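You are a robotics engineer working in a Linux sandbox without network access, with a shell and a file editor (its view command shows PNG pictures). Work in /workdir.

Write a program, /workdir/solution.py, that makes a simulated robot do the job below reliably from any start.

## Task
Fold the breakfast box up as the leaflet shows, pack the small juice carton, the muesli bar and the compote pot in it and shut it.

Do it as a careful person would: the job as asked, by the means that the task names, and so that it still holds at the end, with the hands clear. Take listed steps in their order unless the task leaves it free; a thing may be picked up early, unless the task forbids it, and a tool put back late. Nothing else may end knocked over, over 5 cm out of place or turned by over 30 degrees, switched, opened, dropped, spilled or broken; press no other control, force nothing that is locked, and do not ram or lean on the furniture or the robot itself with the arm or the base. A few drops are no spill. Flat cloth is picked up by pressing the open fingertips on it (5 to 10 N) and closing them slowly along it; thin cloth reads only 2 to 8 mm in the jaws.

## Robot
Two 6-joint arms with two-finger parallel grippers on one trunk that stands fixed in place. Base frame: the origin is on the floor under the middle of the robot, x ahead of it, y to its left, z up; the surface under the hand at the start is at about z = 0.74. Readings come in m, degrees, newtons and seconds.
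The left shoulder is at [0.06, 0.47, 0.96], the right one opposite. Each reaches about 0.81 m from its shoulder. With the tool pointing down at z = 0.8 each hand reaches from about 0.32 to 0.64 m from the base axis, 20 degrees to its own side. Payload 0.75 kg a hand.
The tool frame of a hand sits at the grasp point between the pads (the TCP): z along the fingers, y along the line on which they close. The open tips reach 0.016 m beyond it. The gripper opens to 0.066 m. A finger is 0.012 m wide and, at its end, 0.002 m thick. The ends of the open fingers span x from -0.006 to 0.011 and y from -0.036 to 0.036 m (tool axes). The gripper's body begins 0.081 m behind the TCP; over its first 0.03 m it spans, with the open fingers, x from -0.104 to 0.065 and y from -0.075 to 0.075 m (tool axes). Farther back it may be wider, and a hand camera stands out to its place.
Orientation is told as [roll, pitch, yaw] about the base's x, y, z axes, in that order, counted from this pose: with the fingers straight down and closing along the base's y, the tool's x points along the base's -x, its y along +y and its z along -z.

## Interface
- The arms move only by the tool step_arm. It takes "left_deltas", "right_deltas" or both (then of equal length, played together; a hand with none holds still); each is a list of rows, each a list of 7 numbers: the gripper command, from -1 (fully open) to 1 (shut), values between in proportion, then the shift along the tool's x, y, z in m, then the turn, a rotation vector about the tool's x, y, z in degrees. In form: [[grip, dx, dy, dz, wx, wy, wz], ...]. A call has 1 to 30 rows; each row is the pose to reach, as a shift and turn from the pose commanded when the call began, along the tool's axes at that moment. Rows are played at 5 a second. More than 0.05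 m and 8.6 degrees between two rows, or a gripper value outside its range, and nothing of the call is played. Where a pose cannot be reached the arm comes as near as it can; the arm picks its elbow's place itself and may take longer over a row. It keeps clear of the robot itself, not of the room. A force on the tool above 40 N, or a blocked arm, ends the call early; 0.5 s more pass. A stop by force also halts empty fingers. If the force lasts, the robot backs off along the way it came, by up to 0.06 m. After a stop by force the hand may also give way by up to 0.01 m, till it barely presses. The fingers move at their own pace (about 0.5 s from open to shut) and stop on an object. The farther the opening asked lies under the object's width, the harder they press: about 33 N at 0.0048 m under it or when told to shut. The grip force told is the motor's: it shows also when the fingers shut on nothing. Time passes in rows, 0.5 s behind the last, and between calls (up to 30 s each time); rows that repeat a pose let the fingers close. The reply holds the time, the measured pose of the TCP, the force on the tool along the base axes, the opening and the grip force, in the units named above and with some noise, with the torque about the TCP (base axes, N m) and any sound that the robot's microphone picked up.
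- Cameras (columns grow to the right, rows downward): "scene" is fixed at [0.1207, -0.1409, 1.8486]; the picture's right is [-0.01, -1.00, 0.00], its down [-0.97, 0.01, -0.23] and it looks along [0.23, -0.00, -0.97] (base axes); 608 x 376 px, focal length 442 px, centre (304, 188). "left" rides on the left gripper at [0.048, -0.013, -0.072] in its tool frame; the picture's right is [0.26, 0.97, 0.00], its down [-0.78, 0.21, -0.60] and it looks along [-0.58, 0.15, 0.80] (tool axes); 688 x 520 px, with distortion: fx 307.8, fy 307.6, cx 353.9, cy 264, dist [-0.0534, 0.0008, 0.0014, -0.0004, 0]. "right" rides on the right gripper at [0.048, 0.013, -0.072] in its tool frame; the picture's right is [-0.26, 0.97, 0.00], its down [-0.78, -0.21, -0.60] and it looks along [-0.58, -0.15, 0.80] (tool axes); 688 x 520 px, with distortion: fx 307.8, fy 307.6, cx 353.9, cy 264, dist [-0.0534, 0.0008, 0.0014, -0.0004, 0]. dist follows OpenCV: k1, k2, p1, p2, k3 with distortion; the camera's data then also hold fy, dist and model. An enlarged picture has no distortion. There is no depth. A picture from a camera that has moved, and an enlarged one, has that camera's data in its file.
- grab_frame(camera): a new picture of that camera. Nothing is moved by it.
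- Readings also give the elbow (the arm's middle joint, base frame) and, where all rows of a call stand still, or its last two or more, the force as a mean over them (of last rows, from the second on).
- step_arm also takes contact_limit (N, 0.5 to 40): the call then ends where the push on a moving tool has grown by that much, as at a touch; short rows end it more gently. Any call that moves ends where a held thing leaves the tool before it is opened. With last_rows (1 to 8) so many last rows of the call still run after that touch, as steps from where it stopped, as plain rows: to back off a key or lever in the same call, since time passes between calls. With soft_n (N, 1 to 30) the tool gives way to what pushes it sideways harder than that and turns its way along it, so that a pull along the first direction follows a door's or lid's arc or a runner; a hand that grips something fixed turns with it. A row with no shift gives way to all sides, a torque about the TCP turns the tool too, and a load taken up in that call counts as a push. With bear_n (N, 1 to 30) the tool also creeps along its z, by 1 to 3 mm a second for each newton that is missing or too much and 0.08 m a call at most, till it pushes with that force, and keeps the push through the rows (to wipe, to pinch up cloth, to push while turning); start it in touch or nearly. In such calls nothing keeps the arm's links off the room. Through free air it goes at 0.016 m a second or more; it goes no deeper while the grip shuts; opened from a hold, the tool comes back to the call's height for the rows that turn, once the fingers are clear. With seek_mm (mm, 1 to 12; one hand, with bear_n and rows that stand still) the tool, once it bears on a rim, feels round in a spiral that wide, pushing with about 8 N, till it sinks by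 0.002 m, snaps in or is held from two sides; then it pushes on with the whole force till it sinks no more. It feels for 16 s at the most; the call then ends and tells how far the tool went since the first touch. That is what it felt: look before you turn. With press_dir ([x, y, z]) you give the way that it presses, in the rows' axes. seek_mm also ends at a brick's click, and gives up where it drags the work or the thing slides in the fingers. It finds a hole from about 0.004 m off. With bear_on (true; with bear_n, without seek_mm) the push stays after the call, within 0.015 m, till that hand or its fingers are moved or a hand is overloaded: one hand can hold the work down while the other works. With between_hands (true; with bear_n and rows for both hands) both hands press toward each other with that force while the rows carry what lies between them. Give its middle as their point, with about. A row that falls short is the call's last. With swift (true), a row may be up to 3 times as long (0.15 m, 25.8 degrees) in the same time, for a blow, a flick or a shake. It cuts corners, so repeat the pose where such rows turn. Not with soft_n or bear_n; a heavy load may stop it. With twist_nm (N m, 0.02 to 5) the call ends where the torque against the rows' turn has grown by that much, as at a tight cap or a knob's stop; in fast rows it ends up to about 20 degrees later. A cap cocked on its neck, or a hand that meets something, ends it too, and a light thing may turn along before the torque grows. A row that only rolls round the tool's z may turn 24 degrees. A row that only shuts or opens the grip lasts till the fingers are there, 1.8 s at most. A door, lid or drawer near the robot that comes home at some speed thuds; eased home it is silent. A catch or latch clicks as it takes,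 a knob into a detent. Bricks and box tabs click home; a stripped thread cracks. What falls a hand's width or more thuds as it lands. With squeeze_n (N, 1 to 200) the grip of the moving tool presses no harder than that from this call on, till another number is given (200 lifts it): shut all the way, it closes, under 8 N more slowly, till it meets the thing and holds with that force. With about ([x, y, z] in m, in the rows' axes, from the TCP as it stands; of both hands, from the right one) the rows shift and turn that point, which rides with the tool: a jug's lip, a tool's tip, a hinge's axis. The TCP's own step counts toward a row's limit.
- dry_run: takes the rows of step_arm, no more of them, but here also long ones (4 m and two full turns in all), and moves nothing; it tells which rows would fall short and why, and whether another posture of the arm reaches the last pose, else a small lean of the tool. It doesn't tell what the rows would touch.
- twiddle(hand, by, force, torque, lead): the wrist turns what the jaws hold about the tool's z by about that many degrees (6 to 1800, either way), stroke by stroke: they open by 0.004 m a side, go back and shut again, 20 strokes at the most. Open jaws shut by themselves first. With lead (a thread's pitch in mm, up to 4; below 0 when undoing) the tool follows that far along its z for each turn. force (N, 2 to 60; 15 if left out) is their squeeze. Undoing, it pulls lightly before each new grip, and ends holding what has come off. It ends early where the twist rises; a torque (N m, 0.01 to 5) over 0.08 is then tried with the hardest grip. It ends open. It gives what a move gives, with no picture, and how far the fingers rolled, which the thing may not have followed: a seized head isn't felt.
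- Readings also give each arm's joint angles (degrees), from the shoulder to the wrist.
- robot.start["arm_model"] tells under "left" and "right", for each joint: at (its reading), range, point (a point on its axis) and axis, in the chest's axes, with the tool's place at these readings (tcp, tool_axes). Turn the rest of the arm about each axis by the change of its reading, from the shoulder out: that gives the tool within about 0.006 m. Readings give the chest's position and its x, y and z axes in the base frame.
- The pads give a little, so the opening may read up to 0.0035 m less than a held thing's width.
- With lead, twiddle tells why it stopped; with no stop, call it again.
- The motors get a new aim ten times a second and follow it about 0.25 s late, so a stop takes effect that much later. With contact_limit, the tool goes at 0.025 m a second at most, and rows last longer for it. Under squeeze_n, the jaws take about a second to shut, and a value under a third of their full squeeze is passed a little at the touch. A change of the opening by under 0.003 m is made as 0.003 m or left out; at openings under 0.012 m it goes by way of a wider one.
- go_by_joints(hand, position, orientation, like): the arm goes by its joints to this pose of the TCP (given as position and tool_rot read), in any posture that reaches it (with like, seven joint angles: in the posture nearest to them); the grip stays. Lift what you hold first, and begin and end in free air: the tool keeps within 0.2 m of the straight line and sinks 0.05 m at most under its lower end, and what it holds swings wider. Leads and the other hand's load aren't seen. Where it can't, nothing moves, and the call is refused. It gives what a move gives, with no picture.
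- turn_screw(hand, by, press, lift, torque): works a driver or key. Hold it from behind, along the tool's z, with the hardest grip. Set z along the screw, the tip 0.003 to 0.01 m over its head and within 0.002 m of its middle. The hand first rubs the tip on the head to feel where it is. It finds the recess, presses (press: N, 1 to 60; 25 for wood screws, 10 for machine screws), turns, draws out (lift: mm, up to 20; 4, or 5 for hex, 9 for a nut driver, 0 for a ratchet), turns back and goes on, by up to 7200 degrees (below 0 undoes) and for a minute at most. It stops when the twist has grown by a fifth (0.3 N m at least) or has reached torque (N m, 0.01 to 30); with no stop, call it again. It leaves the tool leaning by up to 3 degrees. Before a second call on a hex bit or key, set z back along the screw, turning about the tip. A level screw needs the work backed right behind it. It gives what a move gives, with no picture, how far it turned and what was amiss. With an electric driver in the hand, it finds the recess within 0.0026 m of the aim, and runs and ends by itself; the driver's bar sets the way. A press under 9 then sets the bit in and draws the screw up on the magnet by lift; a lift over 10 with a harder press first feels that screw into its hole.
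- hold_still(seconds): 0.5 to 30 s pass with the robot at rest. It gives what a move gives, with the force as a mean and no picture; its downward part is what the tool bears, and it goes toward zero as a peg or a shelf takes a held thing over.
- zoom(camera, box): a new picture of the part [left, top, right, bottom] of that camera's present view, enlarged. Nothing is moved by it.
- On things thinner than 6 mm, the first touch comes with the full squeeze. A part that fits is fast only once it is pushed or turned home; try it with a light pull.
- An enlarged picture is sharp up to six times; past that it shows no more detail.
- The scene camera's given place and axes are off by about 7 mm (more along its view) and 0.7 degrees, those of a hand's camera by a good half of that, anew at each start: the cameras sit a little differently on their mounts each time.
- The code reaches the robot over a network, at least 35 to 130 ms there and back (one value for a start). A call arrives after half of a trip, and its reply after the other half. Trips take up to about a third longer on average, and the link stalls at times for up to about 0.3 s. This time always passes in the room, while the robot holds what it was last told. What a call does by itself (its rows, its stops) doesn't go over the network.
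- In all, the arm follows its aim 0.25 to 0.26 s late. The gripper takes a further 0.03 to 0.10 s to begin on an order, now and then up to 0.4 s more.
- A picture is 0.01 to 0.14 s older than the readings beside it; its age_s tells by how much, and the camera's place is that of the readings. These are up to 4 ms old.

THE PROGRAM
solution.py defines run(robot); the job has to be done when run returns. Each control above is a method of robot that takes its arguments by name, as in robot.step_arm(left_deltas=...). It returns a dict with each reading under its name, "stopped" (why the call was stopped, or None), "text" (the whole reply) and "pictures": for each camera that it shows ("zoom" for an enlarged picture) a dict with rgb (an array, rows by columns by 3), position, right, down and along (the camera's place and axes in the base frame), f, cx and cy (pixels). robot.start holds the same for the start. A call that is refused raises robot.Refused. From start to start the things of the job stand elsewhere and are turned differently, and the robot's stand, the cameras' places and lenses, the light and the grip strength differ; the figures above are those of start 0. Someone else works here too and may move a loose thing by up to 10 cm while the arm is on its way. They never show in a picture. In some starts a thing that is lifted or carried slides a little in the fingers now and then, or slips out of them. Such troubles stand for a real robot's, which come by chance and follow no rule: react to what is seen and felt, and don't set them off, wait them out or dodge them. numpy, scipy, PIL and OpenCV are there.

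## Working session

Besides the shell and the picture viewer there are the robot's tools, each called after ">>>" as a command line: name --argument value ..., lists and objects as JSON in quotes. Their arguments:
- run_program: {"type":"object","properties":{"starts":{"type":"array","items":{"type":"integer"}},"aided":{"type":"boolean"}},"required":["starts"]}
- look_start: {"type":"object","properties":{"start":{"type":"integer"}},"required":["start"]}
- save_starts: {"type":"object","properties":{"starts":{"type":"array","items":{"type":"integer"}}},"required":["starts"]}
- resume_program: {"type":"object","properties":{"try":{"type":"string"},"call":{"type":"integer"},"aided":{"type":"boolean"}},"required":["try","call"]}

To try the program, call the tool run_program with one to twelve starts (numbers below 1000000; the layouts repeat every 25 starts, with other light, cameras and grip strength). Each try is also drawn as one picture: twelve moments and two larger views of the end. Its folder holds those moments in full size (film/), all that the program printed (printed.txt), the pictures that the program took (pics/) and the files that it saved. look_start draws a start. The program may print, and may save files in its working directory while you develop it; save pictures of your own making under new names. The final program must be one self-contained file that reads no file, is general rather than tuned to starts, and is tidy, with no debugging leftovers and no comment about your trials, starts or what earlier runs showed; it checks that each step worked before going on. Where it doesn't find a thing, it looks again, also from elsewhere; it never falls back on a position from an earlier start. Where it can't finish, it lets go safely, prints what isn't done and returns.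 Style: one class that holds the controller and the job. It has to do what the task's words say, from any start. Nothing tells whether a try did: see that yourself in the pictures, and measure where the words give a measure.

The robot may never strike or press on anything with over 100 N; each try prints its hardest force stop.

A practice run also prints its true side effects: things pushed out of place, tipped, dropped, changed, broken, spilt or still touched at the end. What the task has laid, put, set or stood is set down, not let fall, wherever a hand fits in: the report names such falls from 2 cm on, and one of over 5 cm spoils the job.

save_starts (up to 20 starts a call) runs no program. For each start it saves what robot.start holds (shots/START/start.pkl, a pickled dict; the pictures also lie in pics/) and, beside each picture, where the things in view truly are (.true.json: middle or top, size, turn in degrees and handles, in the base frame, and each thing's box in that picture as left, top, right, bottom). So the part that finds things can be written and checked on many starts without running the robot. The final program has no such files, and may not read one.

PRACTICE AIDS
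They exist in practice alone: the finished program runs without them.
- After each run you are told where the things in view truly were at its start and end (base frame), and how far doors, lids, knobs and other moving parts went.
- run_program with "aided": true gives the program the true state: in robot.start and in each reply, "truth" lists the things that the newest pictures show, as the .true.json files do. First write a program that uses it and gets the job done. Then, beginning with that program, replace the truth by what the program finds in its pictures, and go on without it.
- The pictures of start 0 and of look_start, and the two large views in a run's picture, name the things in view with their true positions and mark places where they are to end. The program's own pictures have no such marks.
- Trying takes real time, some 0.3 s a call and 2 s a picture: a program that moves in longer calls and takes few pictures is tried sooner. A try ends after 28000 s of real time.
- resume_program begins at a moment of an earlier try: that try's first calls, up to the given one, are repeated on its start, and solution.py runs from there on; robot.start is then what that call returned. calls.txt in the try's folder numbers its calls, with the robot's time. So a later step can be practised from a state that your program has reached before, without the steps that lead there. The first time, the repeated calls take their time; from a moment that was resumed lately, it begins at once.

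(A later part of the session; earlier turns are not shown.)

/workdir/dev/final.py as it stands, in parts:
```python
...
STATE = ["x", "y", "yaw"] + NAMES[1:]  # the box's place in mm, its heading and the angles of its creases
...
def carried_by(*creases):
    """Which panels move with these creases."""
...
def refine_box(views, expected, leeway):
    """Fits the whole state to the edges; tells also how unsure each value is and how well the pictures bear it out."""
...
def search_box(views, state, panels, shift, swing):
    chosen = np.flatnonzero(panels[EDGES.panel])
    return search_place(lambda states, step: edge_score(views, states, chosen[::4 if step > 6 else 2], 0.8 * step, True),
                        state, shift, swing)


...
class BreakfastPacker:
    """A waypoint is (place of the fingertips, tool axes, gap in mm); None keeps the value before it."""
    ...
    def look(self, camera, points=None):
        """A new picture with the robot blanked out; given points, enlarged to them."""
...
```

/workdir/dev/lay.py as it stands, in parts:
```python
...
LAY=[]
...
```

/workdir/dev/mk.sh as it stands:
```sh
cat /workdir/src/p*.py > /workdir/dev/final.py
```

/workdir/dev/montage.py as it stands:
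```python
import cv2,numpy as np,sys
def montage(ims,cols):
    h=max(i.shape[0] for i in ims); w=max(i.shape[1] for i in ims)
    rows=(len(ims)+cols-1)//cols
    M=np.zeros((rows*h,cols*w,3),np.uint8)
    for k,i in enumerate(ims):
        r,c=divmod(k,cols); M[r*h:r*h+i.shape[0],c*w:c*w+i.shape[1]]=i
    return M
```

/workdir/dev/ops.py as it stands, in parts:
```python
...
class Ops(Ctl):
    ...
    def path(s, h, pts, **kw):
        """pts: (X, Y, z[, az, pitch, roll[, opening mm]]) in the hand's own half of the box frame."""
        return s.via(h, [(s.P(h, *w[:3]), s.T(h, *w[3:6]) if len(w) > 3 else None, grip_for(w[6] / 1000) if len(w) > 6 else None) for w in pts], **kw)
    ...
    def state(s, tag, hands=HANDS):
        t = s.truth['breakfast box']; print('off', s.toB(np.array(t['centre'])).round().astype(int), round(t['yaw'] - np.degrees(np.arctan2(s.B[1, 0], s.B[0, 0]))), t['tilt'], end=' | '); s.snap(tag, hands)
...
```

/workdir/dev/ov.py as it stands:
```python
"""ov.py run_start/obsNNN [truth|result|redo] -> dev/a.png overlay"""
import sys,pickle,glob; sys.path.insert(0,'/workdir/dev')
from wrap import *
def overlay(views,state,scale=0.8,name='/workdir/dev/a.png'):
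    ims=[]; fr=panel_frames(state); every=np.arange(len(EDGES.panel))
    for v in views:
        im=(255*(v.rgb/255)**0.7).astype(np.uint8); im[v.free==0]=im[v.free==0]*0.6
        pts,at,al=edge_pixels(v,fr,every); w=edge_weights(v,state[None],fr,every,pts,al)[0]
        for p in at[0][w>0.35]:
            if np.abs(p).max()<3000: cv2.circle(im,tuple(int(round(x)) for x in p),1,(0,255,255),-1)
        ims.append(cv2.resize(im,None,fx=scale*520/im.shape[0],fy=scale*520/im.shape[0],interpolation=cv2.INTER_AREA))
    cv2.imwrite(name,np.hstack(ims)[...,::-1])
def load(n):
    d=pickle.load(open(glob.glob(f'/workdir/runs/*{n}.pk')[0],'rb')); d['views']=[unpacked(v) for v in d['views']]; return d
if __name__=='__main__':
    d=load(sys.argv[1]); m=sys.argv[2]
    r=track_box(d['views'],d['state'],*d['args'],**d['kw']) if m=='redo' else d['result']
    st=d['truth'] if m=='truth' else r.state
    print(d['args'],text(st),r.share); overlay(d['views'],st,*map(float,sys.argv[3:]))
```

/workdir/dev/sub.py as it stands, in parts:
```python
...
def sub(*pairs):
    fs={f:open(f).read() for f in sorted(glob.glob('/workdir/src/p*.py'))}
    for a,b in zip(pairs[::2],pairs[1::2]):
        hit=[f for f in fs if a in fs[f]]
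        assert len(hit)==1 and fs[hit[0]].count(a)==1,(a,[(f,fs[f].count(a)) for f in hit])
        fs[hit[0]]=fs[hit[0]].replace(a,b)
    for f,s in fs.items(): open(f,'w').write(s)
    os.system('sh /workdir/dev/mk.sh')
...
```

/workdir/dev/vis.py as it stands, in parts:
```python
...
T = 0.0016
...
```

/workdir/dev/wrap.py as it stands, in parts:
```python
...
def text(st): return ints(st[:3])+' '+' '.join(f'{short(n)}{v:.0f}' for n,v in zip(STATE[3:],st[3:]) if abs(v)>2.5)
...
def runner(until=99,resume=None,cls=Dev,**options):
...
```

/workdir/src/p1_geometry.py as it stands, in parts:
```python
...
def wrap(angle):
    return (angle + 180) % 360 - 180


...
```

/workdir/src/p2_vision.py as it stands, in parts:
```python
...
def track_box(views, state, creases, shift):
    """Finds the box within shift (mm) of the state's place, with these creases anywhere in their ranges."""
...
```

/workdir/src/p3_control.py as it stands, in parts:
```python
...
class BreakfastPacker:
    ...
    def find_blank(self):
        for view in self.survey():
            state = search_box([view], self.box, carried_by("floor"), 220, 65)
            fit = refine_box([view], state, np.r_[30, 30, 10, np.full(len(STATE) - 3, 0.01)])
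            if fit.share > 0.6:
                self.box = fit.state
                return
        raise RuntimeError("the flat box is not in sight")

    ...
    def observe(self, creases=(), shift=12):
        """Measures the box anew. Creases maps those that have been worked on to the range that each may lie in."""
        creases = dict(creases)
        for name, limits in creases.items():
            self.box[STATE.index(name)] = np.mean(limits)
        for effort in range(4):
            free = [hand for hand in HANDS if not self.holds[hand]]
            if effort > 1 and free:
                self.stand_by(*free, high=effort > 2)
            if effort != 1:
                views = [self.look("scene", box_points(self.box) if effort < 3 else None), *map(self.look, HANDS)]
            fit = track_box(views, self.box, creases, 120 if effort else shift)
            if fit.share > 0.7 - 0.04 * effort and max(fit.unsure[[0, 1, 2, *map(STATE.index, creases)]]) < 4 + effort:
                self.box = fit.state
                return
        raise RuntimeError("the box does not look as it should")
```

```bash
cd /workdir; sed -n 331,622p src/p4_job.py; cat dev/wrap.py; cat dev/sub.py; cat dev/lg.sh
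```

```text
    def fork(self, hand, x, y, z, pitch=42, lean=8, gap=40):
        """A waypoint with the fingers one over the other, given by the lower and outer fingertip."""
        axes = self.tool(hand, 0, pitch, -90) @ about(1, -lean)
        outward = axes[:, 1] * np.sign(axes[:, 1] @ self.vector(hand, 1, 0, -1))
        return self.spot(hand, x, y, z) - outward * gap / 2000, axes, gap

    def move_fork(self, hand, *stages, **options):
        self.move(hand, *[self.fork(hand, *stage) for stage in stages], **options)

    def raise_flap(self, hand):
        """The holding hand tips the box so that a finger gets under the side flap and lays it over the ears."""
        holder = OTHER[hand]
        self.travel(hand, *self.fork(hand, 262, -20, 40, 42, 0))
        self.move_fork(hand, (238, -20, 6, 42, 0), step=15)
        self.settle(hand)
        (level, axes), edge = self.aim(holder), self.spot(holder, 105.7, 0, 0)
        tipping = turn(5 * np.cross(self.vector(hand, 1, 0, 0), UP))
        self.move(holder, (edge + tipping @ (self.pose(holder)[0] - edge) + 0.002 * UP, tipping @ axes, None), step=4)
        self.move_fork(hand, (210, -20, 6, 42, 0), (200, -20, 32, 42, 0, 64), step=10)
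        self.move(holder, (level, axes, None), step=4)
        self.press(holder, level, 5)
        self.move_fork(hand, (182, -20, 55, 42, 0, 64), (155, -20, 74, 42, 3, 64), (120, -20, 84, 42, 6, 64),
                       (92, -20, 80, 42, 10, 64), (86, -20, 70, 42, 10, 64), (90, -20, 66, 42, 10), step=10)

    def iron_ridge(self, hand):
        """Breaks the crease on top of the outer wall with the back of a finger."""
        for depth in range(2, 8):
            self.move_fork(hand, (87 - depth, -20, 59 - 1.4 * depth, 42, 10), step=4, push=self.vector(hand, -1, 0, -4))
            if self.reply[f"{hand}_wrist_force"][2] > 16:
                break
        self.move_fork(hand, (90, -20, 68, 42, 10), (110, -20, 72, 42, 8, 10), step=10)

    def roll_side(self, hand):
        """One finger holds the outer wall upright while the other rolls the inner wall in."""
        self.move_fork(hand, (185, -20, 66, 42, 8, 10), (180, -20, 38, 42, 8, 36), (140, -22, 38, 42, 8, 36),
                       (125, -22, 45, 42, 8, 36), (107, -24, 49, 42, 8, 36), step=12)
        self.move_fork(hand, (107.5, -26, 47, 50, 11, 36), (108, -28, 44, 66, 14, 35), (108, -26, 41, 78, 16, 32),
                       (108, -22, 36, 90, 18, 28), (108, -14, 21, 90, 21, 22), step=7)

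    def lock_side(self, hand):
        """Pinches the double wall and draws it down until both its tabs have clicked into the floor."""
        tip, axes, _ = self.fork(hand, 106.5, -12, 21, 90, 21, 6)
        for _ in range(2):
            self.move(hand, *[(tip, axes, 0)] * 5, squeeze_n=200)
            for squeeze, depth in ((14, 0.005), (7, 0.009), (3, 0.013)):
                if self.clicks < 2:
                    self.press(hand, tip - depth * UP, 0.7 * squeeze, step=2, squeeze_n=squeeze)
            self.shift(hand, UP)
            self.grip(hand, 26, squeeze=14)
            if self.clicks >= 2:
                break
            self.move(hand, (tip + 0.008 * UP, None, None))
        self.move_fork(hand, (114, -30, 80, 90, 21, 26), (200, -40, 110, 90, 21, 26), squeeze_n=200)

    def fold_side(self, hand):
        outer, ridge, inner = (f"{hand} {part}" for part in ("outer", "ridge", "inner"))
        if self.tries:
            self.observe({outer: (0, 100), ridge: (0, 110), inner: (0, 120)})
        if self.angle(outer) < 85:
            self.clicks = 0
            self.hold_front(OTHER[hand])
            self.raise_flap(hand)
            self.iron_ridge(hand)
            self.roll_side(hand)
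            self.lock_side(hand)
        elif self.clicks < 2:
            self.travel(hand, *self.fork(hand, 125, -30, 85, 90, 21, 56))
            self.move_fork(hand, (120, -14, 24, 90, 21, 56), (108, -14, 21, 90, 21, 22), step=12)
            self.lock_side(hand)
        self.box[[STATE.index(crease) for crease in (outer, ridge, inner)]] = 90
        self.stand_by(hand)
        if self.clicks < 2 - self.tries // 2:
            return False
        self.observe({"back": (70, 105), outer: (40, 100)})
        return self.angle(outer) >= 85

    def by_lid(self, hand, lid, x, up, ahead, gap, pitch=28, lean=1.0):
        """A waypoint given by the front fingertip: up from the lid's hinge and ahead of the lid, at this angle."""
        swing, axes = about(2, self.box[2]) @ about(0, lid), self.tool(hand, 0, pitch, lean=lid * lean)
        rear = axes[:, 1] * np.sign(axes[:, 1] @ swing[:, 1])
        return self.spot(hand, 0, 58.5, 59) + (swing @ [SIDE[hand] * x, -ahead, up] + rear * gap / 2) / 1000, axes, gap

    def hold_lid(self):
        """The left hand pinches the lid and bends it back, out of the way of the packing."""
        hand = "left"
        if self.holds[hand] == "lid":
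            return
        self.hold_front("right")
        lid = self.angle("back") + self.angle("lid") - 90
        self.travel(hand, *self.by_lid(hand, lid, 175, 80, 25, 50))
        self.move(hand, self.by_lid(hand, lid, 72, 45, 25, 50), step=15)
        self.grip(hand, 0)
        self.check_pinch(hand)
        self.holds[hand] = "lid"
        for stages in (np.linspace(lid, -68, 5), (-60, -45, LID_BACK)):
            self.move(hand, *[self.by_lid(hand, angle, 72, 45, 0, 0) for angle in stages], step=12)
            self.wait(2)
        self.box[STATE.index("lid")] = LID_BACK
        self.let_go("right")
        self.stand_by("right")
        self.observe({"lid": (-60, 10)})

    def bend_tuck(self):
        """Bends the tuck flap so that it still springs outward; that is what keeps the lid shut."""
        hand = "right"
        self.hold_lid()
        if self.tries:
            self.stand_by(hand, high=True)
            self.observe({"tuck": (-10, 110)})

        def on_tuck(angle):
            return self.by_lid(hand, LID_BACK, 40, 114.6 + 42 * cos(angle), 42 * sin(angle), 0, 45,
                               np.interp(angle, [0, 50], [0.8, 0]))

        sweep = [on_tuck(angle) for angle in np.linspace(self.angle("tuck") - 35, 127 + 7 * self.tries, 10)]
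        self.travel(hand, sweep[0][0] + self.vector(hand, 0.1, 0, 0.02), *sweep[0][1:])
        self.move(hand, *sweep, step=12)
        self.move(hand, *map(on_tuck, (80, 60, 40, 20)), step=8)
        self.shift(hand, self.vector(hand, 150, 0, 0))
        self.stand_by(hand, high=True)
        self.observe({"lid": (-50, -20), "tuck": (0, 110)})
        return self.angle("tuck") > 54

    def bend_wings(self):
        """Each hand folds its wing flat on the lid; they let go one after the other, so that the box stays."""
        self.hold_lid()
        for hand in ("right", "left"):
            def on_wing(angle, radius=38, gap=OPEN):
                return self.by_lid(hand, LID_BACK, 98 + radius * cos(angle), 59, radius * sin(angle), gap)

            if self.holds[hand]:
                self.grip(hand, 30)
                self.move(hand, self.by_lid(hand, LID_BACK, 168, 59, 15, 30), on_wing(-15, 70))
            else:
                self.travel(hand, *on_wing(-15, 70))
            sweep = [on_wing(angle, 38, min(OPEN, 170 - angle)) for angle in np.linspace(-12, 130, 9)]
            self.play({hand: self.route(hand, on_wing(-28)) + sweep + [on_wing(145, 36, 26), on_wing(160, 35, 14),
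                                                                       on_wing(176, 34, 0)]}, squeeze_n=200)
            self.holds[hand] = "wing"
        for hand in ("right", "left"):
            self.move(hand, *[self.by_lid(hand, LID_BACK, x, 59, ahead, gap)
                              for x, ahead, gap in ((68, 12, 14), (76, 24, 27), (112, 24, 27))], step=8)
            self.move(hand, self.by_lid(hand, LID_BACK, 185, 59, 24, 27))
            self.box[STATE.index(f"{hand} wing")], self.holds[hand] = 95, None
            if hand == "right":
                self.pin(hand, self.spot(hand, 88, -32, 60), self.tool(hand, 10, 41), 8)
        self.let_go("right", 0)
        self.stand_by(*HANDS, high=True)
        self.observe({"lid": (-60, 10), "tuck": (30, 100), "left wing": (0, 130), "right wing": (0, 130)}, shift=30)
        return min(self.angle("left wing"), self.angle("right wing")) > 84

    def place_box(self, place=None):
        """Takes the open box by its front wall to the work place, or to this one, unless it is there."""
        hand, leeway, place = "right", [8, 12, 5], self.work_place() if place is None else place
        if np.all(np.abs(self.box[:3] - place) < leeway):
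            return True
        self.travel(hand, *self.at(hand, 25, -58.5, 85, self.tool(hand, 0, 62), 22))
        self.move(hand, self.at(hand, 5, -58.5, 44), step=15)
        self.grip(hand, 0)
        self.check_pinch(hand)
        self.box[:3] = place
        self.move(hand, self.at(hand, 5, -58.5, 44, self.tool(hand, 0, 62)), step=8)
        self.let_go(hand, 20)
        self.stand_by(hand)
        self.observe(shift=30)
        return np.all(np.abs(self.box[:3] - place) < leeway)

    def square_wing(self, side):
        """The other hand presses the wing outward to a right angle, so that it will pass beside the goods."""
        hand, wing = OTHER[side], f"{side} wing"
        if self.tries:
            self.stand_by(*HANDS, high=True)
            self.observe({"lid": (-60, 10), wing: (60, 120)})
        if self.angle(wing) > 97:
            def on_wing(angle):
                tip = self.on_panel(side, wing, (90, self.angle("lid"), angle), 138, 186, 4)[0]
                return tip, self.tool(hand, 45, 45), 0

            self.travel(hand, *on_wing(150))
            self.move(hand, on_wing(120))
            self.settle(hand)
            self.move(hand, on_wing(92 - 2 * self.tries), step=4)
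            self.move(hand, on_wing(120), on_wing(150), step=10)
            self.stand_by(*HANDS, high=True)
            self.observe({"lid": (-60, 10), wing: (60, 120)})
        return self.angle(wing) < 99 + 2 * self.tries

    def on_lid(self, lid, x, up, axes=None):
        return self.on_panel("left", "lid", (90, lid), x, 116.5 + up, -5)[0], axes, 0

    def lower_lid(self):
        """The left hand pushes the lid forward from behind, so far that it stays half shut."""
        lid, flat, steep = self.angle("lid"), self.tool("left", -8, 25, lean=-20), self.tool("left", -25, 45)
        self.travel("left", *self.on_lid(lid - 18, 190, 100, flat if lid < 5 else steep))
        self.move("left", self.on_lid(lid - 20, 60, 100))
        stages = [(angle, np.interp(angle - lid, [0, 40], [50, 5]), 102, flat if angle < 0 else steep)
                  for angle in np.linspace(lid, 55, 6)]
        self.move("left", *[self.on_lid(*stage) for stage in stages[:3]], step=12)
        self.move("left", *[self.on_lid(*stage) for stage in stages[3:]], step=12)
        self.move("left", *[self.on_lid(angle, 5, 102) for angle in (66, 76, 76, 76)], step=10)
        self.move("left", self.on_lid(60, 5, 102), self.on_lid(40, 5, 102), self.on_lid(15, 5, 90), step=10)

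    def shut(self):
        """The left hand brings the lid down while the right one steers the tuck flap in behind the front wall."""
        self.stand_by(*HANDS, high=True)
        self.observe({"lid": (-60, 90), "tuck": (20, 110)})
        if self.angle("lid") < 25:
            self.place_box(SHUTTING_PLACE)
            self.stand_by("right", high=True)
            self.lower_lid()
        else:
            self.travel("left", *self.on_lid(self.angle("lid") - 25, 5, 90, self.tool("left", -25, 45)))
        self.observe({"lid": (10, 90), "tuck": (20, 110)}, shift=30)
        self.move("left", self.on_lid(self.angle("lid") - 15, 5, 55), self.on_lid(45, 5, 55), self.on_lid(54, 5, 55), step=8)
        self.holds["left"] = "box"
        self.observe({"lid": (35, 80), "tuck": (20, 110)})
        lid, tuck, axes = self.angle("lid"), self.angle("tuck"), self.tool("right", 0, 68, 90, lean=14)
        inward = self.vector("right", 0, 4, 0)

        def on_tuck(lid, tuck, down=38, away=6):
            return self.on_panel("right", "tuck", (90, lid, tuck), 15, 231.1 + down, -away)[0], axes, 0

        self.travel("right", *on_tuck(lid, tuck, away=20))
        self.move("right", on_tuck(lid, tuck + 5), *[on_tuck(54, angle) for angle in (85, 100, 112, 122)], step=8)
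        self.move("right", on_tuck(54, 122), push=inward)
        for lid, tuck, down in ((62, 118, 38), (68, 114, 34), (74, 108, 24)):
            self.play({"right": self.route("right", on_tuck(lid, tuck, down), step=5),
                       "left": self.route("left", self.on_lid(lid + 2, 5, 55), step=3)}, {"right": inward, "left": -3 * UP})
        self.shift("right", self.vector("right", 5, -16, 20), step=5)
        self.move("left", *[self.on_lid(angle, 5, 55) for angle in (80, 85, 89)], step=4, push=-3 * UP)
        self.move("right", self.at("right", 15, -70, 100), self.at("right", 15, -42, 100), self.at("right", 15, -42, 68))
        self.press("right", self.spot("right", 15, -42, 61), 6)
        self.play({hand: self.route(hand, (self.aim(hand)[0] + 0.06 * UP, None, None)) for hand in HANDS})
        self.holds["left"] = None
        self.box[[STATE.index("lid"), STATE.index("tuck")]] = 60
        self.stand_by(*HANDS)
        self.observe({"lid": (20, 95), "tuck": (30, 110)})
        return self.angle("lid") > 85 and self.angle("tuck") > 82

    # ------------------------------------------------------------------------------------------------ the order of work

    def attempt(self, step, *arguments):
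        """Repeats a step until its own check says that it has worked."""
        troubled = False
        for self.tries in range(6):
            try:
                if troubled:
                    troubled = False
                    self.withdraw()
                if step(*arguments):
                    return True
            except (RuntimeError, self.robot.Refused) as trouble:
                print(f"Trouble: {trouble}")
                troubled = True
        return False

    def steps(self):
        yield "find the flat box", self.calibrate
        yield "find the goods", self.look_around
        yield "move the goods aside", self.clear_goods
        yield "lay the flat box straight", self.align_blank
        for wall in END:
            yield f"fold up the {wall} wall", self.fold_wall, wall
        for hand in HANDS:
            for wall in END:
                yield f"fold in the {hand} {wall} ear", self.fold_ear, hand, wall
            yield "set the back wall upright", self.erect_back, hand
            yield f"roll in and lock the {hand} wall", self.fold_side, hand
        yield "bend the tuck flap", self.bend_tuck
        yield "bend the lid's wings", self.bend_wings
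        yield "set the box straight", self.place_box
        for name in GOODS:
            yield f"pack the {name}", self.pack, name
        for hand in HANDS:
            yield f"square the {hand} wing", self.square_wing, hand
        yield "shut the lid", self.shut

    def work(self):
        steps = list(self.steps())
        while steps and self.attempt(*steps[0][1:]):
            steps.pop(0)
        try:
            if steps:
                self.withdraw()
            self.rest(*HANDS)
        except (RuntimeError, self.robot.Refused) as trouble:
            print(f"Trouble: {trouble}")
        print("Not done: " + ", ".join(step[0] for step in steps) if steps else "The box is folded, packed and shut.")


def run(robot):
    BreakfastPacker(robot).work()
"""Dev wrapper: logs, truth checks, saved views, checkpoints."""
import pickle, glob, time, os, traceback, inspect
import final
from final import *
np.set_printoptions(suppress=True, linewidth=200, legacy='1.25')
N={'bar':'muesli bar','juice':'small juice carton','pot':'compote pot'}
def crease(n): return n[14:].replace('lid wing','wing').replace('wall top','ridge').replace(' wall','').replace(' flap','')
def short(n): return n.replace('left ','L').replace('right ','R').replace('front ear','fe').replace('back ear','be')
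def ints(v): return '('+','.join(str(int(round(x))) for x in v)+')'
def text(st): return ints(st[:3])+' '+' '.join(f'{short(n)}{v:.0f}' for n,v in zip(STATE[3:],st[3:]) if abs(v)>2.5)
def packed(v): return dict({k:x for k,x in v.__dict__.items() if k not in('rgb','gray','maps','free')},rgb=cv2.imencode('.png',v.rgb.astype(np.uint8))[1],free=np.packbits(v.free))
def unpacked(d):
    rgb=cv2.imdecode(d['rgb'],1); v=make_view(dict(rgb=rgb,right=[1,0,0],down=[0,1,0],along=[0,0,1],position=[0,0,0],f=1,cx=0,cy=0))
    v.__dict__.update({k:x for k,x in d.items() if k not in('rgb','free')}); v.free=np.unpackbits(d['free'])[:v.gray.size].reshape(v.gray.shape); return v
class Halt(Exception): pass
class Dev(BreakfastPacker):
    lean_on_truth=False; max_tries=3
    def __init__(s,robot,ck=None):
        s.out=open('log.txt','w'); s.calls=0; s.true={}; s.nobs=0; s.moved=0; s.servo=[]; s.film=[]; s.first=0; s.aided='truth' in robot.start
        if ck: s.__dict__.update(pickle.load(open(glob.glob(f'/workdir/runs/{ck}.ck')[0],'rb'))); s.robot=robot; s.aided='truth' in robot.start
        else: super().__init__(robot)
        if not hasattr(final,'plain'): final.plain=(final.track_box,final.find_article)
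        final.track_box=s.track; final.find_article=s.article
    def log(s,*a): print(*a,file=s.out,flush=True)
    def call(s,name,**kw):
        s.calls+=1; r=super().call(name,**kw)
        if name in('step_arm','go_by_joints'): s.moved=s.calls
        for t in r.get('truth',[]): s.true[t['name']]=dict(t,when=s.calls)
        for l in r['text'].split('\n'):
            if l and 'times; it has' not in l and not l.startswith(('left_','right_','time','chest','left joints','right joints','taken','stops so far')): s.log('!',s.calls,l[:220])
        return r
    def truth(s):
        st=s.box.copy(); t=s.true.get('breakfast box')
        if not t: return st
        st[:3]=t['centre'][0]*1000,t['centre'][1]*1000,t['yaw']
        for n,p in s.true.items():
            if 'now' in p and n.startswith('breakfast box '): st[STATE.index(crease(n))]=p['now']
        return st
    def full_truth(s,vis):
        def stale(): return [n for n in NAMES[1:] if not any(crease(k)==n and t['when']>=s.moved for k,t in s.true.items() if 'now' in t)]
        tried=[]
        for _ in range(3):
            todo=sorted((n for n in stale() if n not in tried),key=lambda n:-abs(vis-s.truth())[STATE.index(n)])
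            if not todo or abs(vis-s.truth())[STATE.index(todo[0])]<4: break
            tried.append(todo[0]); k=NAMES.index(todo[0]); P=placed(panel_frames(vis),EDGES.panel[EDGES.panel==k],EDGES.place[EDGES.panel==k])[0]
            s.call('zoom',camera='scene',box=frame_around(s.view_of('scene',s.scene),P))
        T=s.truth(); old=stale()
        for n in old:
            T[STATE.index(n)]=vis[STATE.index(n)]
            for k,t in s.true.items():
                if 'now' in t and crease(k)==n: t['now']=T[STATE.index(n)]
        return T,old
    def track(s,views,state,*a,**kw):
        t=time.process_time(); r=final.plain[0](views,state,*a,**kw); t=time.process_time()-t; T,old=s.full_truth(r.state) if s.aided else (None,[]); s.nobs+=1
        pickle.dump(dict(views=[packed(v) for v in views],state=state,args=a,kw=kw,truth=T,stale=old,result=r,step=s.step,offset=getattr(s,'offset',None)),open(f'obs{s.nobs:03}.pk','wb'))
        u=max(r.unsure[[0,1,2,*map(STATE.index,a[0])]])
        if T is None: s.log('O',s.nobs,text(r.state),f'share {r.share:.2f} u{u:.1f}'); return r
        if not hasattr(s,'offset'): s.offset=np.r_[(r.state-T)[:3],np.zeros(len(T)-3)]; s.log('offset',s.offset[:3].round(1))
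        e=r.state-T-s.offset; bad=[f'{short(n)}{v:+.0f}' for n,v,l in zip(STATE,e,[3.5,3.5,2.5]+[25 if 'ridge' in n or 'inner' in n else 6 for n in STATE[3:]]) if abs(v)>l]
        s.log('O',s.nobs,text(T+s.offset),f'share {r.share:.2f} u{u:.1f} err',ints(e[:3]),*(['BAD']+bad if bad else []),*['?'+short(n) for n in old if n in a[0]])
        if s.lean_on_truth and bad: return SimpleNamespace(state=T+s.offset,unsure=r.unsure*0,share=1)
        return r
    def article(s,view,name,*a):
        r=final.plain[1](view,name,*a); T=s.true.get(N[name]); s.nobs+=1
        pickle.dump(dict(view=packed(view),name=name,args=a,truth=T,result=r),open(f'art{s.nobs:03}.pk','wb'))
        s.log('A',s.nobs,view.camera,name,f'{r.score:.2f}',ints(r.place*1000),T and ('err',ints((r.place-T['centre'][:2])*1000),round((r.yaw-T['yaw']+90)%180-90) if name!='pot' else '',T['foot_top_z'][0],T['tilt'])); return r
    def fit_errors(s,sightings):
        super().fit_errors(sightings); s.log('c',len(sightings),sightings and (sightings[-1][0].camera,sightings[-1][1].hits,round(sightings[-1][1].share,2)),s.box[:3].round(1))
    def drive(s,name,**kw):
        try: return super().drive(name,**kw)
        except RuntimeError: s.note(HANDS,'STOP'); raise
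    def note(s,hands,tag=''):
        B=about(2,s.box[2]); C=s.spot('right',0,0,0); T=s.truth(); ch=np.abs(T-getattr(s,'lastT',T*0))>1.5; s.lastT=np.where(ch,T,getattr(s,'lastT',T))
        fr=inspect.currentframe()
        while fr.f_back and (not fr.f_code.co_filename.endswith('final.py') or fr.f_code.co_name in('play','drive','move','shift','press','move_fork','travel','grip')): fr=fr.f_back
        s.log('.',s.calls,f'{fr.f_code.co_name}:{fr.f_lineno-fr.f_code.co_firstlineno}'+tag,*[f"{h[0].upper()}{ints((s.pose(h)[0]-C)@B*1000)}e{ints((s.pose(h)[0]-s.aim(h)[0])@B*1000)}F{ints(np.array(s.reply[h+'_wrist_force'])@B)}w{s.width(h):.{int(s.width(h)<3)}f}/{s.reply[h+'_grasp_force']:.0f}" for h in hands],
              *([f'{short(n)}{v:.0f}' for n,v,c in zip(STATE,T,ch) if c] if s.aided else []))
        s.film.append((s.calls,T,{h:s.pose(h)+(s.width(h),) for h in HANDS},{n:s.true.get(N[n]) for n in N}))
    def play(s,routes,pushes=None,*a,**kw):
        super().play(routes,pushes,*a,**kw); s.note(routes)
        for h in routes: s.servo.append((h,inspect.currentframe().f_back.f_code.co_name,s.goal[h],s.trend[h],s.trim[h].copy(),s.joints(h)))
    def grip(s,h,*a,**kw): super().grip(h,*a,**kw); s.note([h],'grip')
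    def steps(s): return list(super().steps())[s.first:s.until]
    def attempt(s,step,*a):
        k=s.first; s.step=f'{step.__name__} {" ".join(map(str,a))}'
        d={k:v for k,v in s.__dict__.items() if k not in('robot','out','servo','film','lean_on_truth','max_tries')}; d['reply']={k:v for k,v in s.reply.items() if k!='pictures'}; pickle.dump(d,open(f'{k}.ck','wb'))
        def logged(*a):
            if s.tries>=s.max_tries: raise Halt()
            s.log(f'#{k}',s.step,'try',s.tries,'call',s.calls,'t',round(s.reply['time']))
            try: return step(*a)
            except Exception as e: s.log('X',type(e).__name__,str(e)[:100],[f'{f.name}:{f.lineno}' for f in traceback.extract_tb(e.__traceback__) if f.filename.endswith('final.py')][:3]); raise
        try: return super().attempt(logged,*a)
        finally: s.first+=1; pickle.dump((s.servo,s.film),open('film.pk','wb'))
def runner(until=99,resume=None,cls=Dev,**options):
    def run(robot):
        start=os.path.basename(os.getcwd()).split('start')[-1]; ck=resume.get(int(start.split('_')[0])) if isinstance(resume,dict) else resume
        t=time.time(); s=cls(robot,ck); s.until=until; patch=options.get('patch'); s.__dict__.update({k:v for k,v in options.items() if k!='patch'}); patch and patch(s)
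        try:
            if until<99:
                if all(s.attempt(*st[1:]) for st in s.steps()): s.attempt(lambda:True)
            else: s.work()
        except Halt: pass
        s.log('END',s.first,s.step,text(s.truth()),f"t {s.reply['time']:.0f} real {time.time()-t:.0f}"); print('END',s.step)
    return run
import glob,os
def sub(*pairs):
    fs={f:open(f).read() for f in sorted(glob.glob('/workdir/src/p*.py'))}
    for a,b in zip(pairs[::2],pairs[1::2]):
        hit=[f for f in fs if a in fs[f]]
        assert len(hit)==1 and fs[hit[0]].count(a)==1,(a,[(f,fs[f].count(a)) for f in hit])
        fs[hit[0]]=fs[hit[0]].replace(a,b)
    for f,s in fs.items(): open(f,'w').write(s)
    os.system('sh /workdir/dev/mk.sh')
def redo(*texts):
    """Replaces whole functions or methods by name (the first def of each text)."""
    import re
    for t in texts:
        t=t.strip('\n')+'\n'; head=t[:t.index('(')+1]; ind=len(head)-len(head.lstrip())
        s=''.join(open(f).read() for f in sorted(glob.glob('/workdir/src/p*.py')))
        m=re.search(r'^'+re.escape(head)+r'.*\n(?:\n*'+' '*(ind+1)+r'.*\n)*',s,re.M); sub(m.group(0),t)
def drop(*names):
    import re
    for n in names:
        s=open('/workdir/dev/final.py').read(); m=re.search(r'^( *)def '+n+r'\(.*\n(?:\n*\1 .*\n)*\n*',s,re.M); sub(m.group(0),'')
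if __name__=='__main__':
    import sys,re
    s=open('/workdir/dev/final.py').read()
    for n in sys.argv[1:]: print(re.search(r'^( *)def '+n+r'\(.*\n(?:\n*\1 .*\n)*',s,re.M).group(0))
# lg.sh run_start first last : log lines between call numbers
awk -v a=$2 -v b=$3 '$1=="."||$1=="!"{n=$2} n>=a&&n<=b' /workdir/runs/*$1/log.txt | sed -E 's/^\. //; s/ (Lfe|Lbe|Rfe|Rbe|Louter|Router|Lridge|Rridge|Linner|Rinner)(88|89|90|91|92)//g; s/w0.0\/[0-9]+//g' | grep -v -E "stand_by|rest:|go_to_look" | cut -c1-170
```

```bash
cd /workdir/dev; cat ev.py; cat v2.py | head -40; ls ../shots | tr '\n' ' '; nproc; ls ../runs | tail -12
```

```text
"""ev.py glob : re-run tracking on saved observations"""
from ov import *
import time
OFF={'065_start14':(1.3,1,0),'065_start17':(3.5,-3.8,-0.5)}
FIX={'065_start14/obs022':{'front':87},'065_start17/obs025':{'back':86},'065_start17/obs028':{'front':88},'068_start14/obs032':{'right outer':90}}
SKIP=[]
n=0;tt=0;sh=[]
for f in sorted(sum((glob.glob(f'/workdir/runs/{g}.pk') for g in sys.argv[1:]),[])):
    d=load(f[14:-3]); t=time.time(); r=track_box(d['views'],d['state'],*d['args'],**d['kw']); tt+=time.time()-t; n+=1
    if d['truth'] is None: print(f[14:-3],d['step'],f'{r.share:.2f}',text(r.state)); continue
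    for k,v in FIX.get(f[14:-3],{}).items(): d['truth'][STATE.index(k)]=v
    if f[14:-3] in SKIP: continue
    off=d.get('offset'); off=np.r_[OFF.get(f.split('/')[3],(0,0,0)),np.zeros(len(STATE)-3)] if off is None else off
    e=r.state-d['truth']-off; bad=[f'{short(n)}{v:+.0f}' for n,v,l in zip(STATE,e,[3.5,3.5,2.5]+[25 if 'ridge' in n or 'inner' in n else 6 for n in STATE[3:]]) if abs(v)>l]
    u=max(r.unsure[[0,1,2,*map(STATE.index,d['args'][0])]])
    if bad or r.share<0.4 or u>2.5: print(f[14:-3],d['step'],f'{r.share:.2f} u{u:.1f}',*bad)
    else: sh.append(r.share)
print(n,'obs',f'{tt/n:.1f}s each; good shares',np.percentile(sh,[0,10,50]).round(2) if sh else '')
import sys,pickle,time; sys.path.insert(0,'/workdir/dev')
from lay import LAY
from final import *
from montage import montage
N={'bar':'muesli bar','juice':'small juice carton','pot':'compote pot'}
ims=[]
for k in range(25):
    d=pickle.load(open(f'/workdir/shots/{k}/start.pkl','rb')); v=make_view(d['pictures']['scene']); row=[]
    for n in GOODS:
        T=LAY[k][N[n]]; g=np.arange(-80,80,2)/1000; X,Y=np.meshgrid(g,-g); P=np.stack([X,Y,0*X],-1)@about(2,T['yaw']).T+[*T['centre'][:2],0.74+GOODS[n][2]/1000]
        row.append(sample(v.rgb,pixels(v,P)).astype(np.uint8)[...,::-1])
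    im=np.ascontiguousarray(np.hstack(row)); cv2.putText(im,str(k),(2,12),0,0.4,(0,255,255),1); im[:,-2:]=0; im[-2:]=0; ims.append(im)
cv2.imwrite('/workdir/dev/a.png',cv2.resize(montage(ims,4),None,fx=1.4,fy=1.4))
0 1 10 11 12 13 14 15 16 17 18 19 2 20 21 22 23 24 3 4 5 6 7 8 9 2
062_start14
063_start14
064_start14
064_start17
064_start6
065_start14
065_start17
066_start14
067_start14
068_start14
069_start14
070_start14
```

```bash
cd /workdir/dev; cat > eb.py <<'E'
import sys,pickle,time; sys.path.insert(0,'/workdir/dev')
from lay import LAY
from final import *
class R:
    def __init__(s,d): s.start=d
    def grab_frame(s,camera): return dict(s.start)
for k in range(25):
    d=pickle.load(open(f'/workdir/shots/{k}/start.pkl','rb')); p=BreakfastPacker(R(d)); v=p.look('scene'); t=time.time()
    st=search_box([v],p.box,carried_by('floor'),220,65); lee=np.r_[30,30,10,np.full(len(STATE)-3,0.01)]
    fit=refine_box([v],st,lee); T=LAY[k]['breakfast box']
    wrong=[refine_box([v],fit.state+np.r_[dx,dy,da,np.zeros(len(STATE)-3)],lee).share for dx,dy,da in((58,0,0),(0,58,0),(20,0,0),(0,20,0),(0,0,15),(0,0,180))]
    print(k,f'{fit.share:.2f}',(fit.state[:3]-[T['centre'][0]*1000,T['centre'][1]*1000,T['yaw']]).round(0),'wrong max',round(max(wrong),2),f'{time.time()-t:.1f}s')
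E
python eb.py; python ev.py '06[5-9]*/obs*' '070*/obs*'
```

```text
0 0.67 [-7. 10.  1.] wrong max 0.67 1.8s
1 0.57 [-2. -5.  0.] wrong max 0.57 2.1s
2 0.65 [ 0. 10.  0.] wrong max 0.65 2.2s
3 0.62 [-3.  3.  0.] wrong max 0.62 2.2s
4 0.59 [ 14. -11.   0.] wrong max 0.6 1.9s
5 0.62 [-4.  1. -0.] wrong max 0.62 2.3s
6 0.63 [-18. -19.  -0.] wrong max 0.62 2.3s
7 0.49 [ 6. 23.  0.] wrong max 0.49 2.3s
8 0.64 [-13.   6.   1.] wrong max 0.64 2.0s
9 0.60 [-15. -12.   0.] wrong max 0.6 2.1s
10 0.64 [-0. 11.  0.] wrong max 0.64 1.8s
11 0.62 [-12.  -2.  -0.] wrong max 0.63 2.4s
12 0.51 [27. 10. -2.] wrong max 0.51 2.1s
13 0.64 [ 2. -6. -0.] wrong max 0.64 2.0s
14 0.62 [15. 17. -0.] wrong max 0.62 1.9s
15 0.56 [1. 3. 1.] wrong max 0.55 1.8s
16 0.61 [-14.   3.  -1.] wrong max 0.61 1.7s
17 0.50 [-13. -10.  -0.] wrong max 0.51 1.8s
18 0.36 [ 1. 22.  1.] wrong max 0.37 1.7s
19 0.65 [ 0. 12.  1.] wrong max 0.65 1.5s
20 0.46 [ 8. 12.  0.] wrong max 0.49 1.6s
21 0.50 [ 13. -21.  -1.] wrong max 0.51 1.6s
22 0.59 [12. 10.  0.] wrong max 0.59 2.0s
23 0.47 [-4. 10. -0.] wrong max 0.48 2.0s
24 0.63 [12. -7.  1.] wrong max 0.63 2.1s
065_start14/obs016 fold_wall back 0.50 u2.0 x+4
065_start14/obs021 fold_wall front 0.48 u1.7 Rfe-13
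065_start14/obs024 fold_ear left back 0.09 u1.6 x+29 y+66 yaw+3 back+12 Lbe+90
065_start14/obs026 fold_ear left back 0.25 u1.6 x-17 y+57 Lbe+88
065_start17/obs023 fold_wall back 0.49 u4.4
065_start17/obs024 fold_wall back 0.38 u1.1 Rbe-9
065_start17/obs026 fold_wall front 0.27 u0.9 back+59
065_start17/obs030 fold_ear left back 0.25 u0.9 y+64 Lbe+14
065_start17/obs032 fold_ear left back 0.26 u1.5 x-17 y+58
067_start14/obs030 fold_ear right back 0.37 u1.3 x+4
067_start14/obs032 fold_side right 0.48 u3.9
067_start14/obs034 fold_side right 0.47 u4.1
068_start14/obs033 fold_side right 0.47 u4.1 Rridge-32
068_start14/obs037 bend_tuck  0.40 u1.1
069_start14/obs056 shut  0.13 u0.7 x-7 y-6 yaw-10 lid+48 tuck+11
069_start14/obs062 shut  0.39 u0.5
069_start14/obs063 shut  0.37 u0.5
070_start14/obs039 bend_wings  0.43 u1.1 Lwing+124
71 obs 1.7s each; good shares [0.41 0.42 0.48]
```

```bash
cd /workdir/dev; python - <<'E'
from sub import *
sub("if fit.share > 0.6:\n","if fit.share > 0.33:\n","fit.share > 0.7 - 0.04 * effort","fit.share > 0.33 - 0.015 * effort",
    '"left wing": (0, 130), "right wing": (0, 130)','"left wing": (0, 112), "right wing": (0, 112)')
E
cat > /tmp/t.py <<'E'
import sys; sys.path.insert(0,'/workdir/dev')
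from ov import *
d=load('070_start14/obs039'); a=dict(d['args'][0]); a['left wing']=(0,112); a['right wing']=(0,112)
r=track_box(d['views'],d['state'],a,d['args'][1]); print(text(r.state),r.share, text(d['truth']))
E
python /tmp/t.py
cat > ../solution.py <<'E'
import sys; sys.path.insert(0,'/workdir/dev')
import wrap
run = wrap.runner(resume='068_start14/16', lean_on_truth=True, max_tries=1)
E
grep '^#' ../runs/068_start14/log.txt
```

```text
(331,-30,-73) front90 back91 lid-34 tuck63 Lfe89 Lbe90 Lwing3 Louter89 Lridge88 Linner92 Rfe90 Rbe92 Rwing100 Router91 Rridge88 Rinner88 0.4811495727250078 (329,-29,-74) front92 back89 lid-33 tuck64 Lfe89 Lbe90 Louter90 Lridge88 Linner92 Rfe90 Rbe90 Rwing97 Router90 Rridge88 Rinner92
#13 fold_side right try 0 call 422 t 628
#13 fold_side right try 1 call 448 t 671
#14 bend_tuck  try 0 call 456 t 675
#15 bend_wings  try 0 call 494 t 736
#16 place_box  try 0 call 514 t 769
#17 pack bar try 0 call 514 t 769
#18 pack juice try 0 call 540 t 811
#18 pack juice try 1 call 553 t 828
```

>>> resume_program --try "068_start14" --call 514 --aided true

```text
start 14: the program ran to its end; ended at 915 s after 91 calls; force stops 0; side effects: none; picture: runs/071_start14/film.png
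truly, at the start (base frame, m): breakfast box middle [0.292, 0.058, 0.741], turned -88.0 degrees; small juice carton middle [0.486, -0.257, 0.756], turned 114.0 degrees; breakfast box inside top [0.296, 0.058, 0.742], turned -88.0 degrees; muesli bar middle [0.459, 0.269, 0.749], turned 77.0 degrees; compote pot middle [0.666, -0.156, 0.757], turned 39.0 degrees; breakfast box right outer wall middle [0.297, -0.077, 0.741], turned to 0.0 degrees (shut 90.0, open 0.0); breakfast box right wall top middle [0.298, -0.108, 0.741], turned to 0.0 degrees (shut 90.0, open 0.0); breakfast box left outer wall middle [0.288, 0.193, 0.741], turned to 0.0 degrees (shut 90.0, open 0.0); breakfast box right inner wall middle [0.299, -0.139, 0.741], turned to 0.0 degrees (shut 90.0, open 0.0); breakfast box right front ear middle [0.211, -0.074, 0.741], turned to -0.0 degrees (shut 90.0, open 0.0); breakfast box left back ear middle [0.374, 0.19, 0.741], turned to 0.0 degrees (shut 90.0, open 0.0); breakfast box left wall top middle [0.287, 0.224, 0.741], turned to 0.0 degrees (shut 90.0, open 0.0); breakfast box left inner wall middle [0.286, 0.255, 0.741], turned to 0.0 degrees (shut 90.0, open 0.0); breakfast box right back ear middle [0.383, -0.069, 0.741], turned to 0.0 degrees (shut 90.0, open 0.0); breakfast box left front ear middle [0.202, 0.184, 0.741], turned to -0.0 degrees (shut 90.0, open 0.0); breakfast box back wall middle [0.38, 0.061, 0.741], turned to -0.0 degrees (shut 90.0, open 0.0)
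truly, at the end (base frame, m): breakfast box middle [0.262, -0.004, 0.741], turned -79.0 degrees; small juice carton middle [0.237, 0.018, 0.758], turned -79.0 degrees; breakfast box inside top [0.265, -0.003, 0.742], turned -79.0 degrees; muesli bar middle [0.292, 0.033, 0.751], turned 101.0 degrees; compote pot middle [0.283, -0.059, 0.759], turned -66.0 degrees; breakfast box left lid wing middle [0.319, 0.101, 0.859], turned to 103.0 degrees (shut 90.0, open 0.0); breakfast box right lid wing middle [0.355, -0.082, 0.859], turned to 98.4 degrees (shut 90.0, open 0.0); breakfast box right wall top middle [0.281, -0.106, 0.799], turned to 95.4 degrees (shut 90.0, open 0.0); breakfast box tuck flap middle [0.374, 0.018, 0.914], turned to 64.3 degrees (shut 90.0, open 0.0); breakfast box left wall top middle [0.242, 0.098, 0.799], turned to 88.1 degrees (shut 90.0, open 0.0); breakfast box left back ear middle [0.274, 0.104, 0.769], turned to 89.5 degrees (shut 90.0, open 0.0); breakfast box right outer wall middle [0.282, -0.108, 0.77], turned to 89.6 degrees (shut 90.0, open 0.0); breakfast box left outer wall middle [0.241, 0.1, 0.77], turned to 89.6 degrees (shut 90.0, open 0.0); breakfast box right inner wall middle [0.281, -0.103, 0.77], turned to 84.2 degrees (shut 90.0, open 0.0); breakfast box left inner wall middle [0.242, 0.095, 0.771], turned to 91.7 degrees (shut 90.0, open 0.0); breakfast box lid middle [0.353, 0.014, 0.845], turned to -35.5 degrees (shut 90.0, open 0.0)
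truly, parts that move: breakfast box right outer wall turns from 90 (shut) to 0 (open) degrees: 0 at the start, 0 to 90.5 on the way, 89.6 at the end; breakfast box right wall top turns from 90 (shut) to 0 (open) degrees: 0 at the start, 0 to 96.2 on the way, 95.4 at the end; breakfast box left outer wall turns from 90 (shut) to 0 (open) degrees: 0 at the start, 0 to 89.6 on the way, 89.6 at the end; breakfast box right inner wall turns from 90 (shut) to 0 (open) degrees: 0 at the start, 0 to 84.2 on the way, 84.2 at the end; breakfast box right front ear turns from 90 (shut) to 0 (open) degrees: -0 at the start, -0 to 89.5 on the way, 89.5 at the end; breakfast box left back ear turns from 90 (shut) to 0 (open) degrees: 0 at the start, 0 to 89.5 on the way, 89.5 at the end; breakfast box left wall top turns from 90 (shut) to 0 (open) degrees: 0 at the start, 0 to 88.2 on the way, 88.1 at the end; breakfast box left inner wall turns from 90 (shut) to 0 (open) degrees: 0 at the start, 0 to 91.8 on the way, 91.7 at the end
END square_wing left
```

```bash
cd /workdir; sh dev/lg.sh 071_start14 514 700
```

```text
A 40 left bar 0.96 (328,422) ('err', '(-1,-1)', 0, 0.74, 0)
A 41 left bar 0.94 (328,422) ('err', '(-1,-1)', 0, 0.74, 0)
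521 pick_up:18 L(-436,-35,32)e(0,-1,-1)F(0,-3,4)w66/0
522 pick_up:20 L(-436,-35,3)e(0,-1,-1)F(0,1,4)w66/0
523 pick_up:22grip L(-436,-37,2)e(0,-3,-2)F(0,-3,2)w38/8
525 pick_up:26 L(-436,-34,4)e(0,-1,0)F(0,-3,-7)w38/9
526 pick_up:26 L(-435,-33,15)e(1,0,1)F(0,4,-9)w38/9
527 pick_up:26 L(-435,-34,51)e(1,0,1)F(1,-1,-8)w38/9
O 42 (353,-14,-91) front90 back90 lid-34 tuck64 Lwing103 Rwing102 Rridge96 Rinner84 share 0.49 u0.4 err (0,-1,0)
532 pack:5 L(-250,-30,93)e(0,0,1)F(0,0,-5)w38/9
533 pack:6 L(-33,23,81)e(-1,1,-1)F(-13,-6,0)w38/8
534 pack:9 L(-31,31,22)e(1,0,0)F(-11,-5,4)w38/9
535 pack:10 L(-31,31,13)e(1,0,1)F(-2,-2,5)w38/8
536 pack:11grip L(-31,31,13)e(1,0,1)F(-5,-3,3)w48/0
537 pack:13 L(-32,24,79)e(0,-1,-3)F(2,1,-7)w48/0
538 pack:14 L(-29,-34,100)e(3,-4,-2)F(13,5,-3)w48/0
A 43 left bar 0.85 (384,17) ('err', '(0,-1)', 0, 0.742, 0)
540 pack:17 L(-229,-30,102)e(1,0,0)F(8,6,-3)w48/0
#18 pack juice try 0 call 541 t 810
A 44 right juice 0.90 (327,-477) ('err', '(2,3)', 0, 0.74, 0)
A 45 right juice 0.81 (328,-478) ('err', '(4,2)', 0, 0.74, 0)
548 pick_up:18 R(464,-17,47)e(0,-1,-1)F(0,3,4)w66/0
549 pick_up:20 R(463,-17,17)e(-1,-1,-1)F(-1,3,5)w66/0
550 pick_up:22grip R(464,-18,15)e(0,-2,-3)F(1,2,4)w44/9
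552 pick_up:26 R(465,-16,17)e(1,-1,-1)F(1,-1,-10)w44/9
553 pick_up:26 R(463,-16,27)e(-1,0,-1)F(0,-2,-10)w44/9
554 pick_up:26 R(464,-17,62)e(0,-1,-2)F(-1,-1,-10)w44/9
O 46 (353,-14,-91) front90 back90 lid-34 tuck64 Lwing103 Rwing105 Rridge96 share 0.52 u0.3 err (0,-1,0)
559 pack:5 R(250,-30,104)e(0,0,-1)F(6,-9,-1)w44/9
560 pack:6 R(-30,-17,96)e(1,0,1)F(19,-13,-2)w44/9
561 pack:9 R(-30,-25,36)e(1,-1,1)F(-3,1,2)w44/9
562 pack:10 R(-31,-24,26)e(0,0,1)F(2,-1,2)w44/9
563 pack:11grip R(-31,-24,26)e(0,0,1)F(-1,2,3)w54/0
564 pack:13 R(-30,-20,92)e(1,-1,-3)F(-2,0,-6)w54/0
565 pack:14 R(-30,-31,112)e(1,-1,-3)F(-22,14,-2)w54/0
A 47 right juice 0.86 (327,16) ('err', '(1,2)', 2, 0.742, 0)
567 pack:17 R(229,-30,117)e(-1,0,2)F(-6,10,-2)w54/0
#19 pack pot try 0 call 568 t 850
A 48 right pot 0.94 (454,-482) ('err', '(4,4)', '', 0.74, 0)
A 49 right pot 0.92 (454,-481) ('err', '(4,4)', '', 0.74, 0)
575 pick_up:18 R(466,111,48)e(1,0,-2)F(0,1,3)w66/0
576 pick_up:20 R(465,111,22)e(0,0,0)F(-1,2,4)w66/0
577 pick_up:22grip R(464,110,20)e(0,-1,-2)F(1,2,4)w54/8
579 pick_up:26 R(464,110,20)e(-1,-1,-2)F(0,2,-7)w54/8
580 pick_up:26 R(464,110,31)e(0,-1,-1)F(0,1,-8)w54/8
581 pick_up:26 R(464,110,67)e(0,-1,-1)F(0,1,-8)w54/8
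O 50 (354,-14,-91) front90 back90 lid-34 tuck64 Lwing103 Rwing102 Rridge96 share 0.51 u0.3 err (-1,-1,0)
586 pack:5 R(250,-30,104)e(0,0,0)F(-6,8,-6)w54/8
587 pack:6 R(55,4,94)e(1,-1,0)F(11,-8,-1)w54/8
588 pack:9 R(54,7,35)e(0,1,1)F(-3,2,3)w54/7
589 pack:10 R(55,6,23)e(1,0,-1)F(1,0,3)w54/8 Rwing99
590 pack:11grip R(55,6,23)e(1,0,-1)F(-1,2,4)w64/0
591 pack:13 R(54,3,92)e(0,-2,-2)F(0,0,-7)w64/0
592 pack:14 R(54,-30,113)e(0,0,-1)F(-12,7,-4)w64/0
A 51 right pot 0.92 (357,-71) ('err', '(1,0)', '', 0.742, 0)
594 pack:17 R(231,-29,115)e(1,1,1)F(-8,8,-2)w64/0
#20 square_wing left try 0 call 595 t 887
597 square_wing:11 R(-58,91,132)e(4,7,6)F(8,-3,5) x287 y0 yaw-78 lid-62 tuck114
598 square_wing:12 R(-73,70,134)e(1,-1,-1)F(10,-4,2) x275 yaw-71 lid-58
599 square_wing:14 R(-91,69,141)e(2,4,3)F(12,-6,1) lid-47 tuck106
600 square_wing:15 R(-62,83,125)e(-1,-1,-1)F(-8,3,1) x262 y-4 yaw-79 lid-50 tuck113
O 52 (263,-3,-79) front91 back90 lid-36 tuck64 Lwing103 Rwing98 Rridge95 Rinner84 share 0.07 u1.8 err (80,0,-19) BAD x+80 yaw-19 lid+20 Lwing+16 Rwing+7
END 21 square_wing left (262,-4,-79) front91 back90 lid-36 tuck64 Lwing103 Rwing98 Rridge95 Rinner84 t 915 real 288
```

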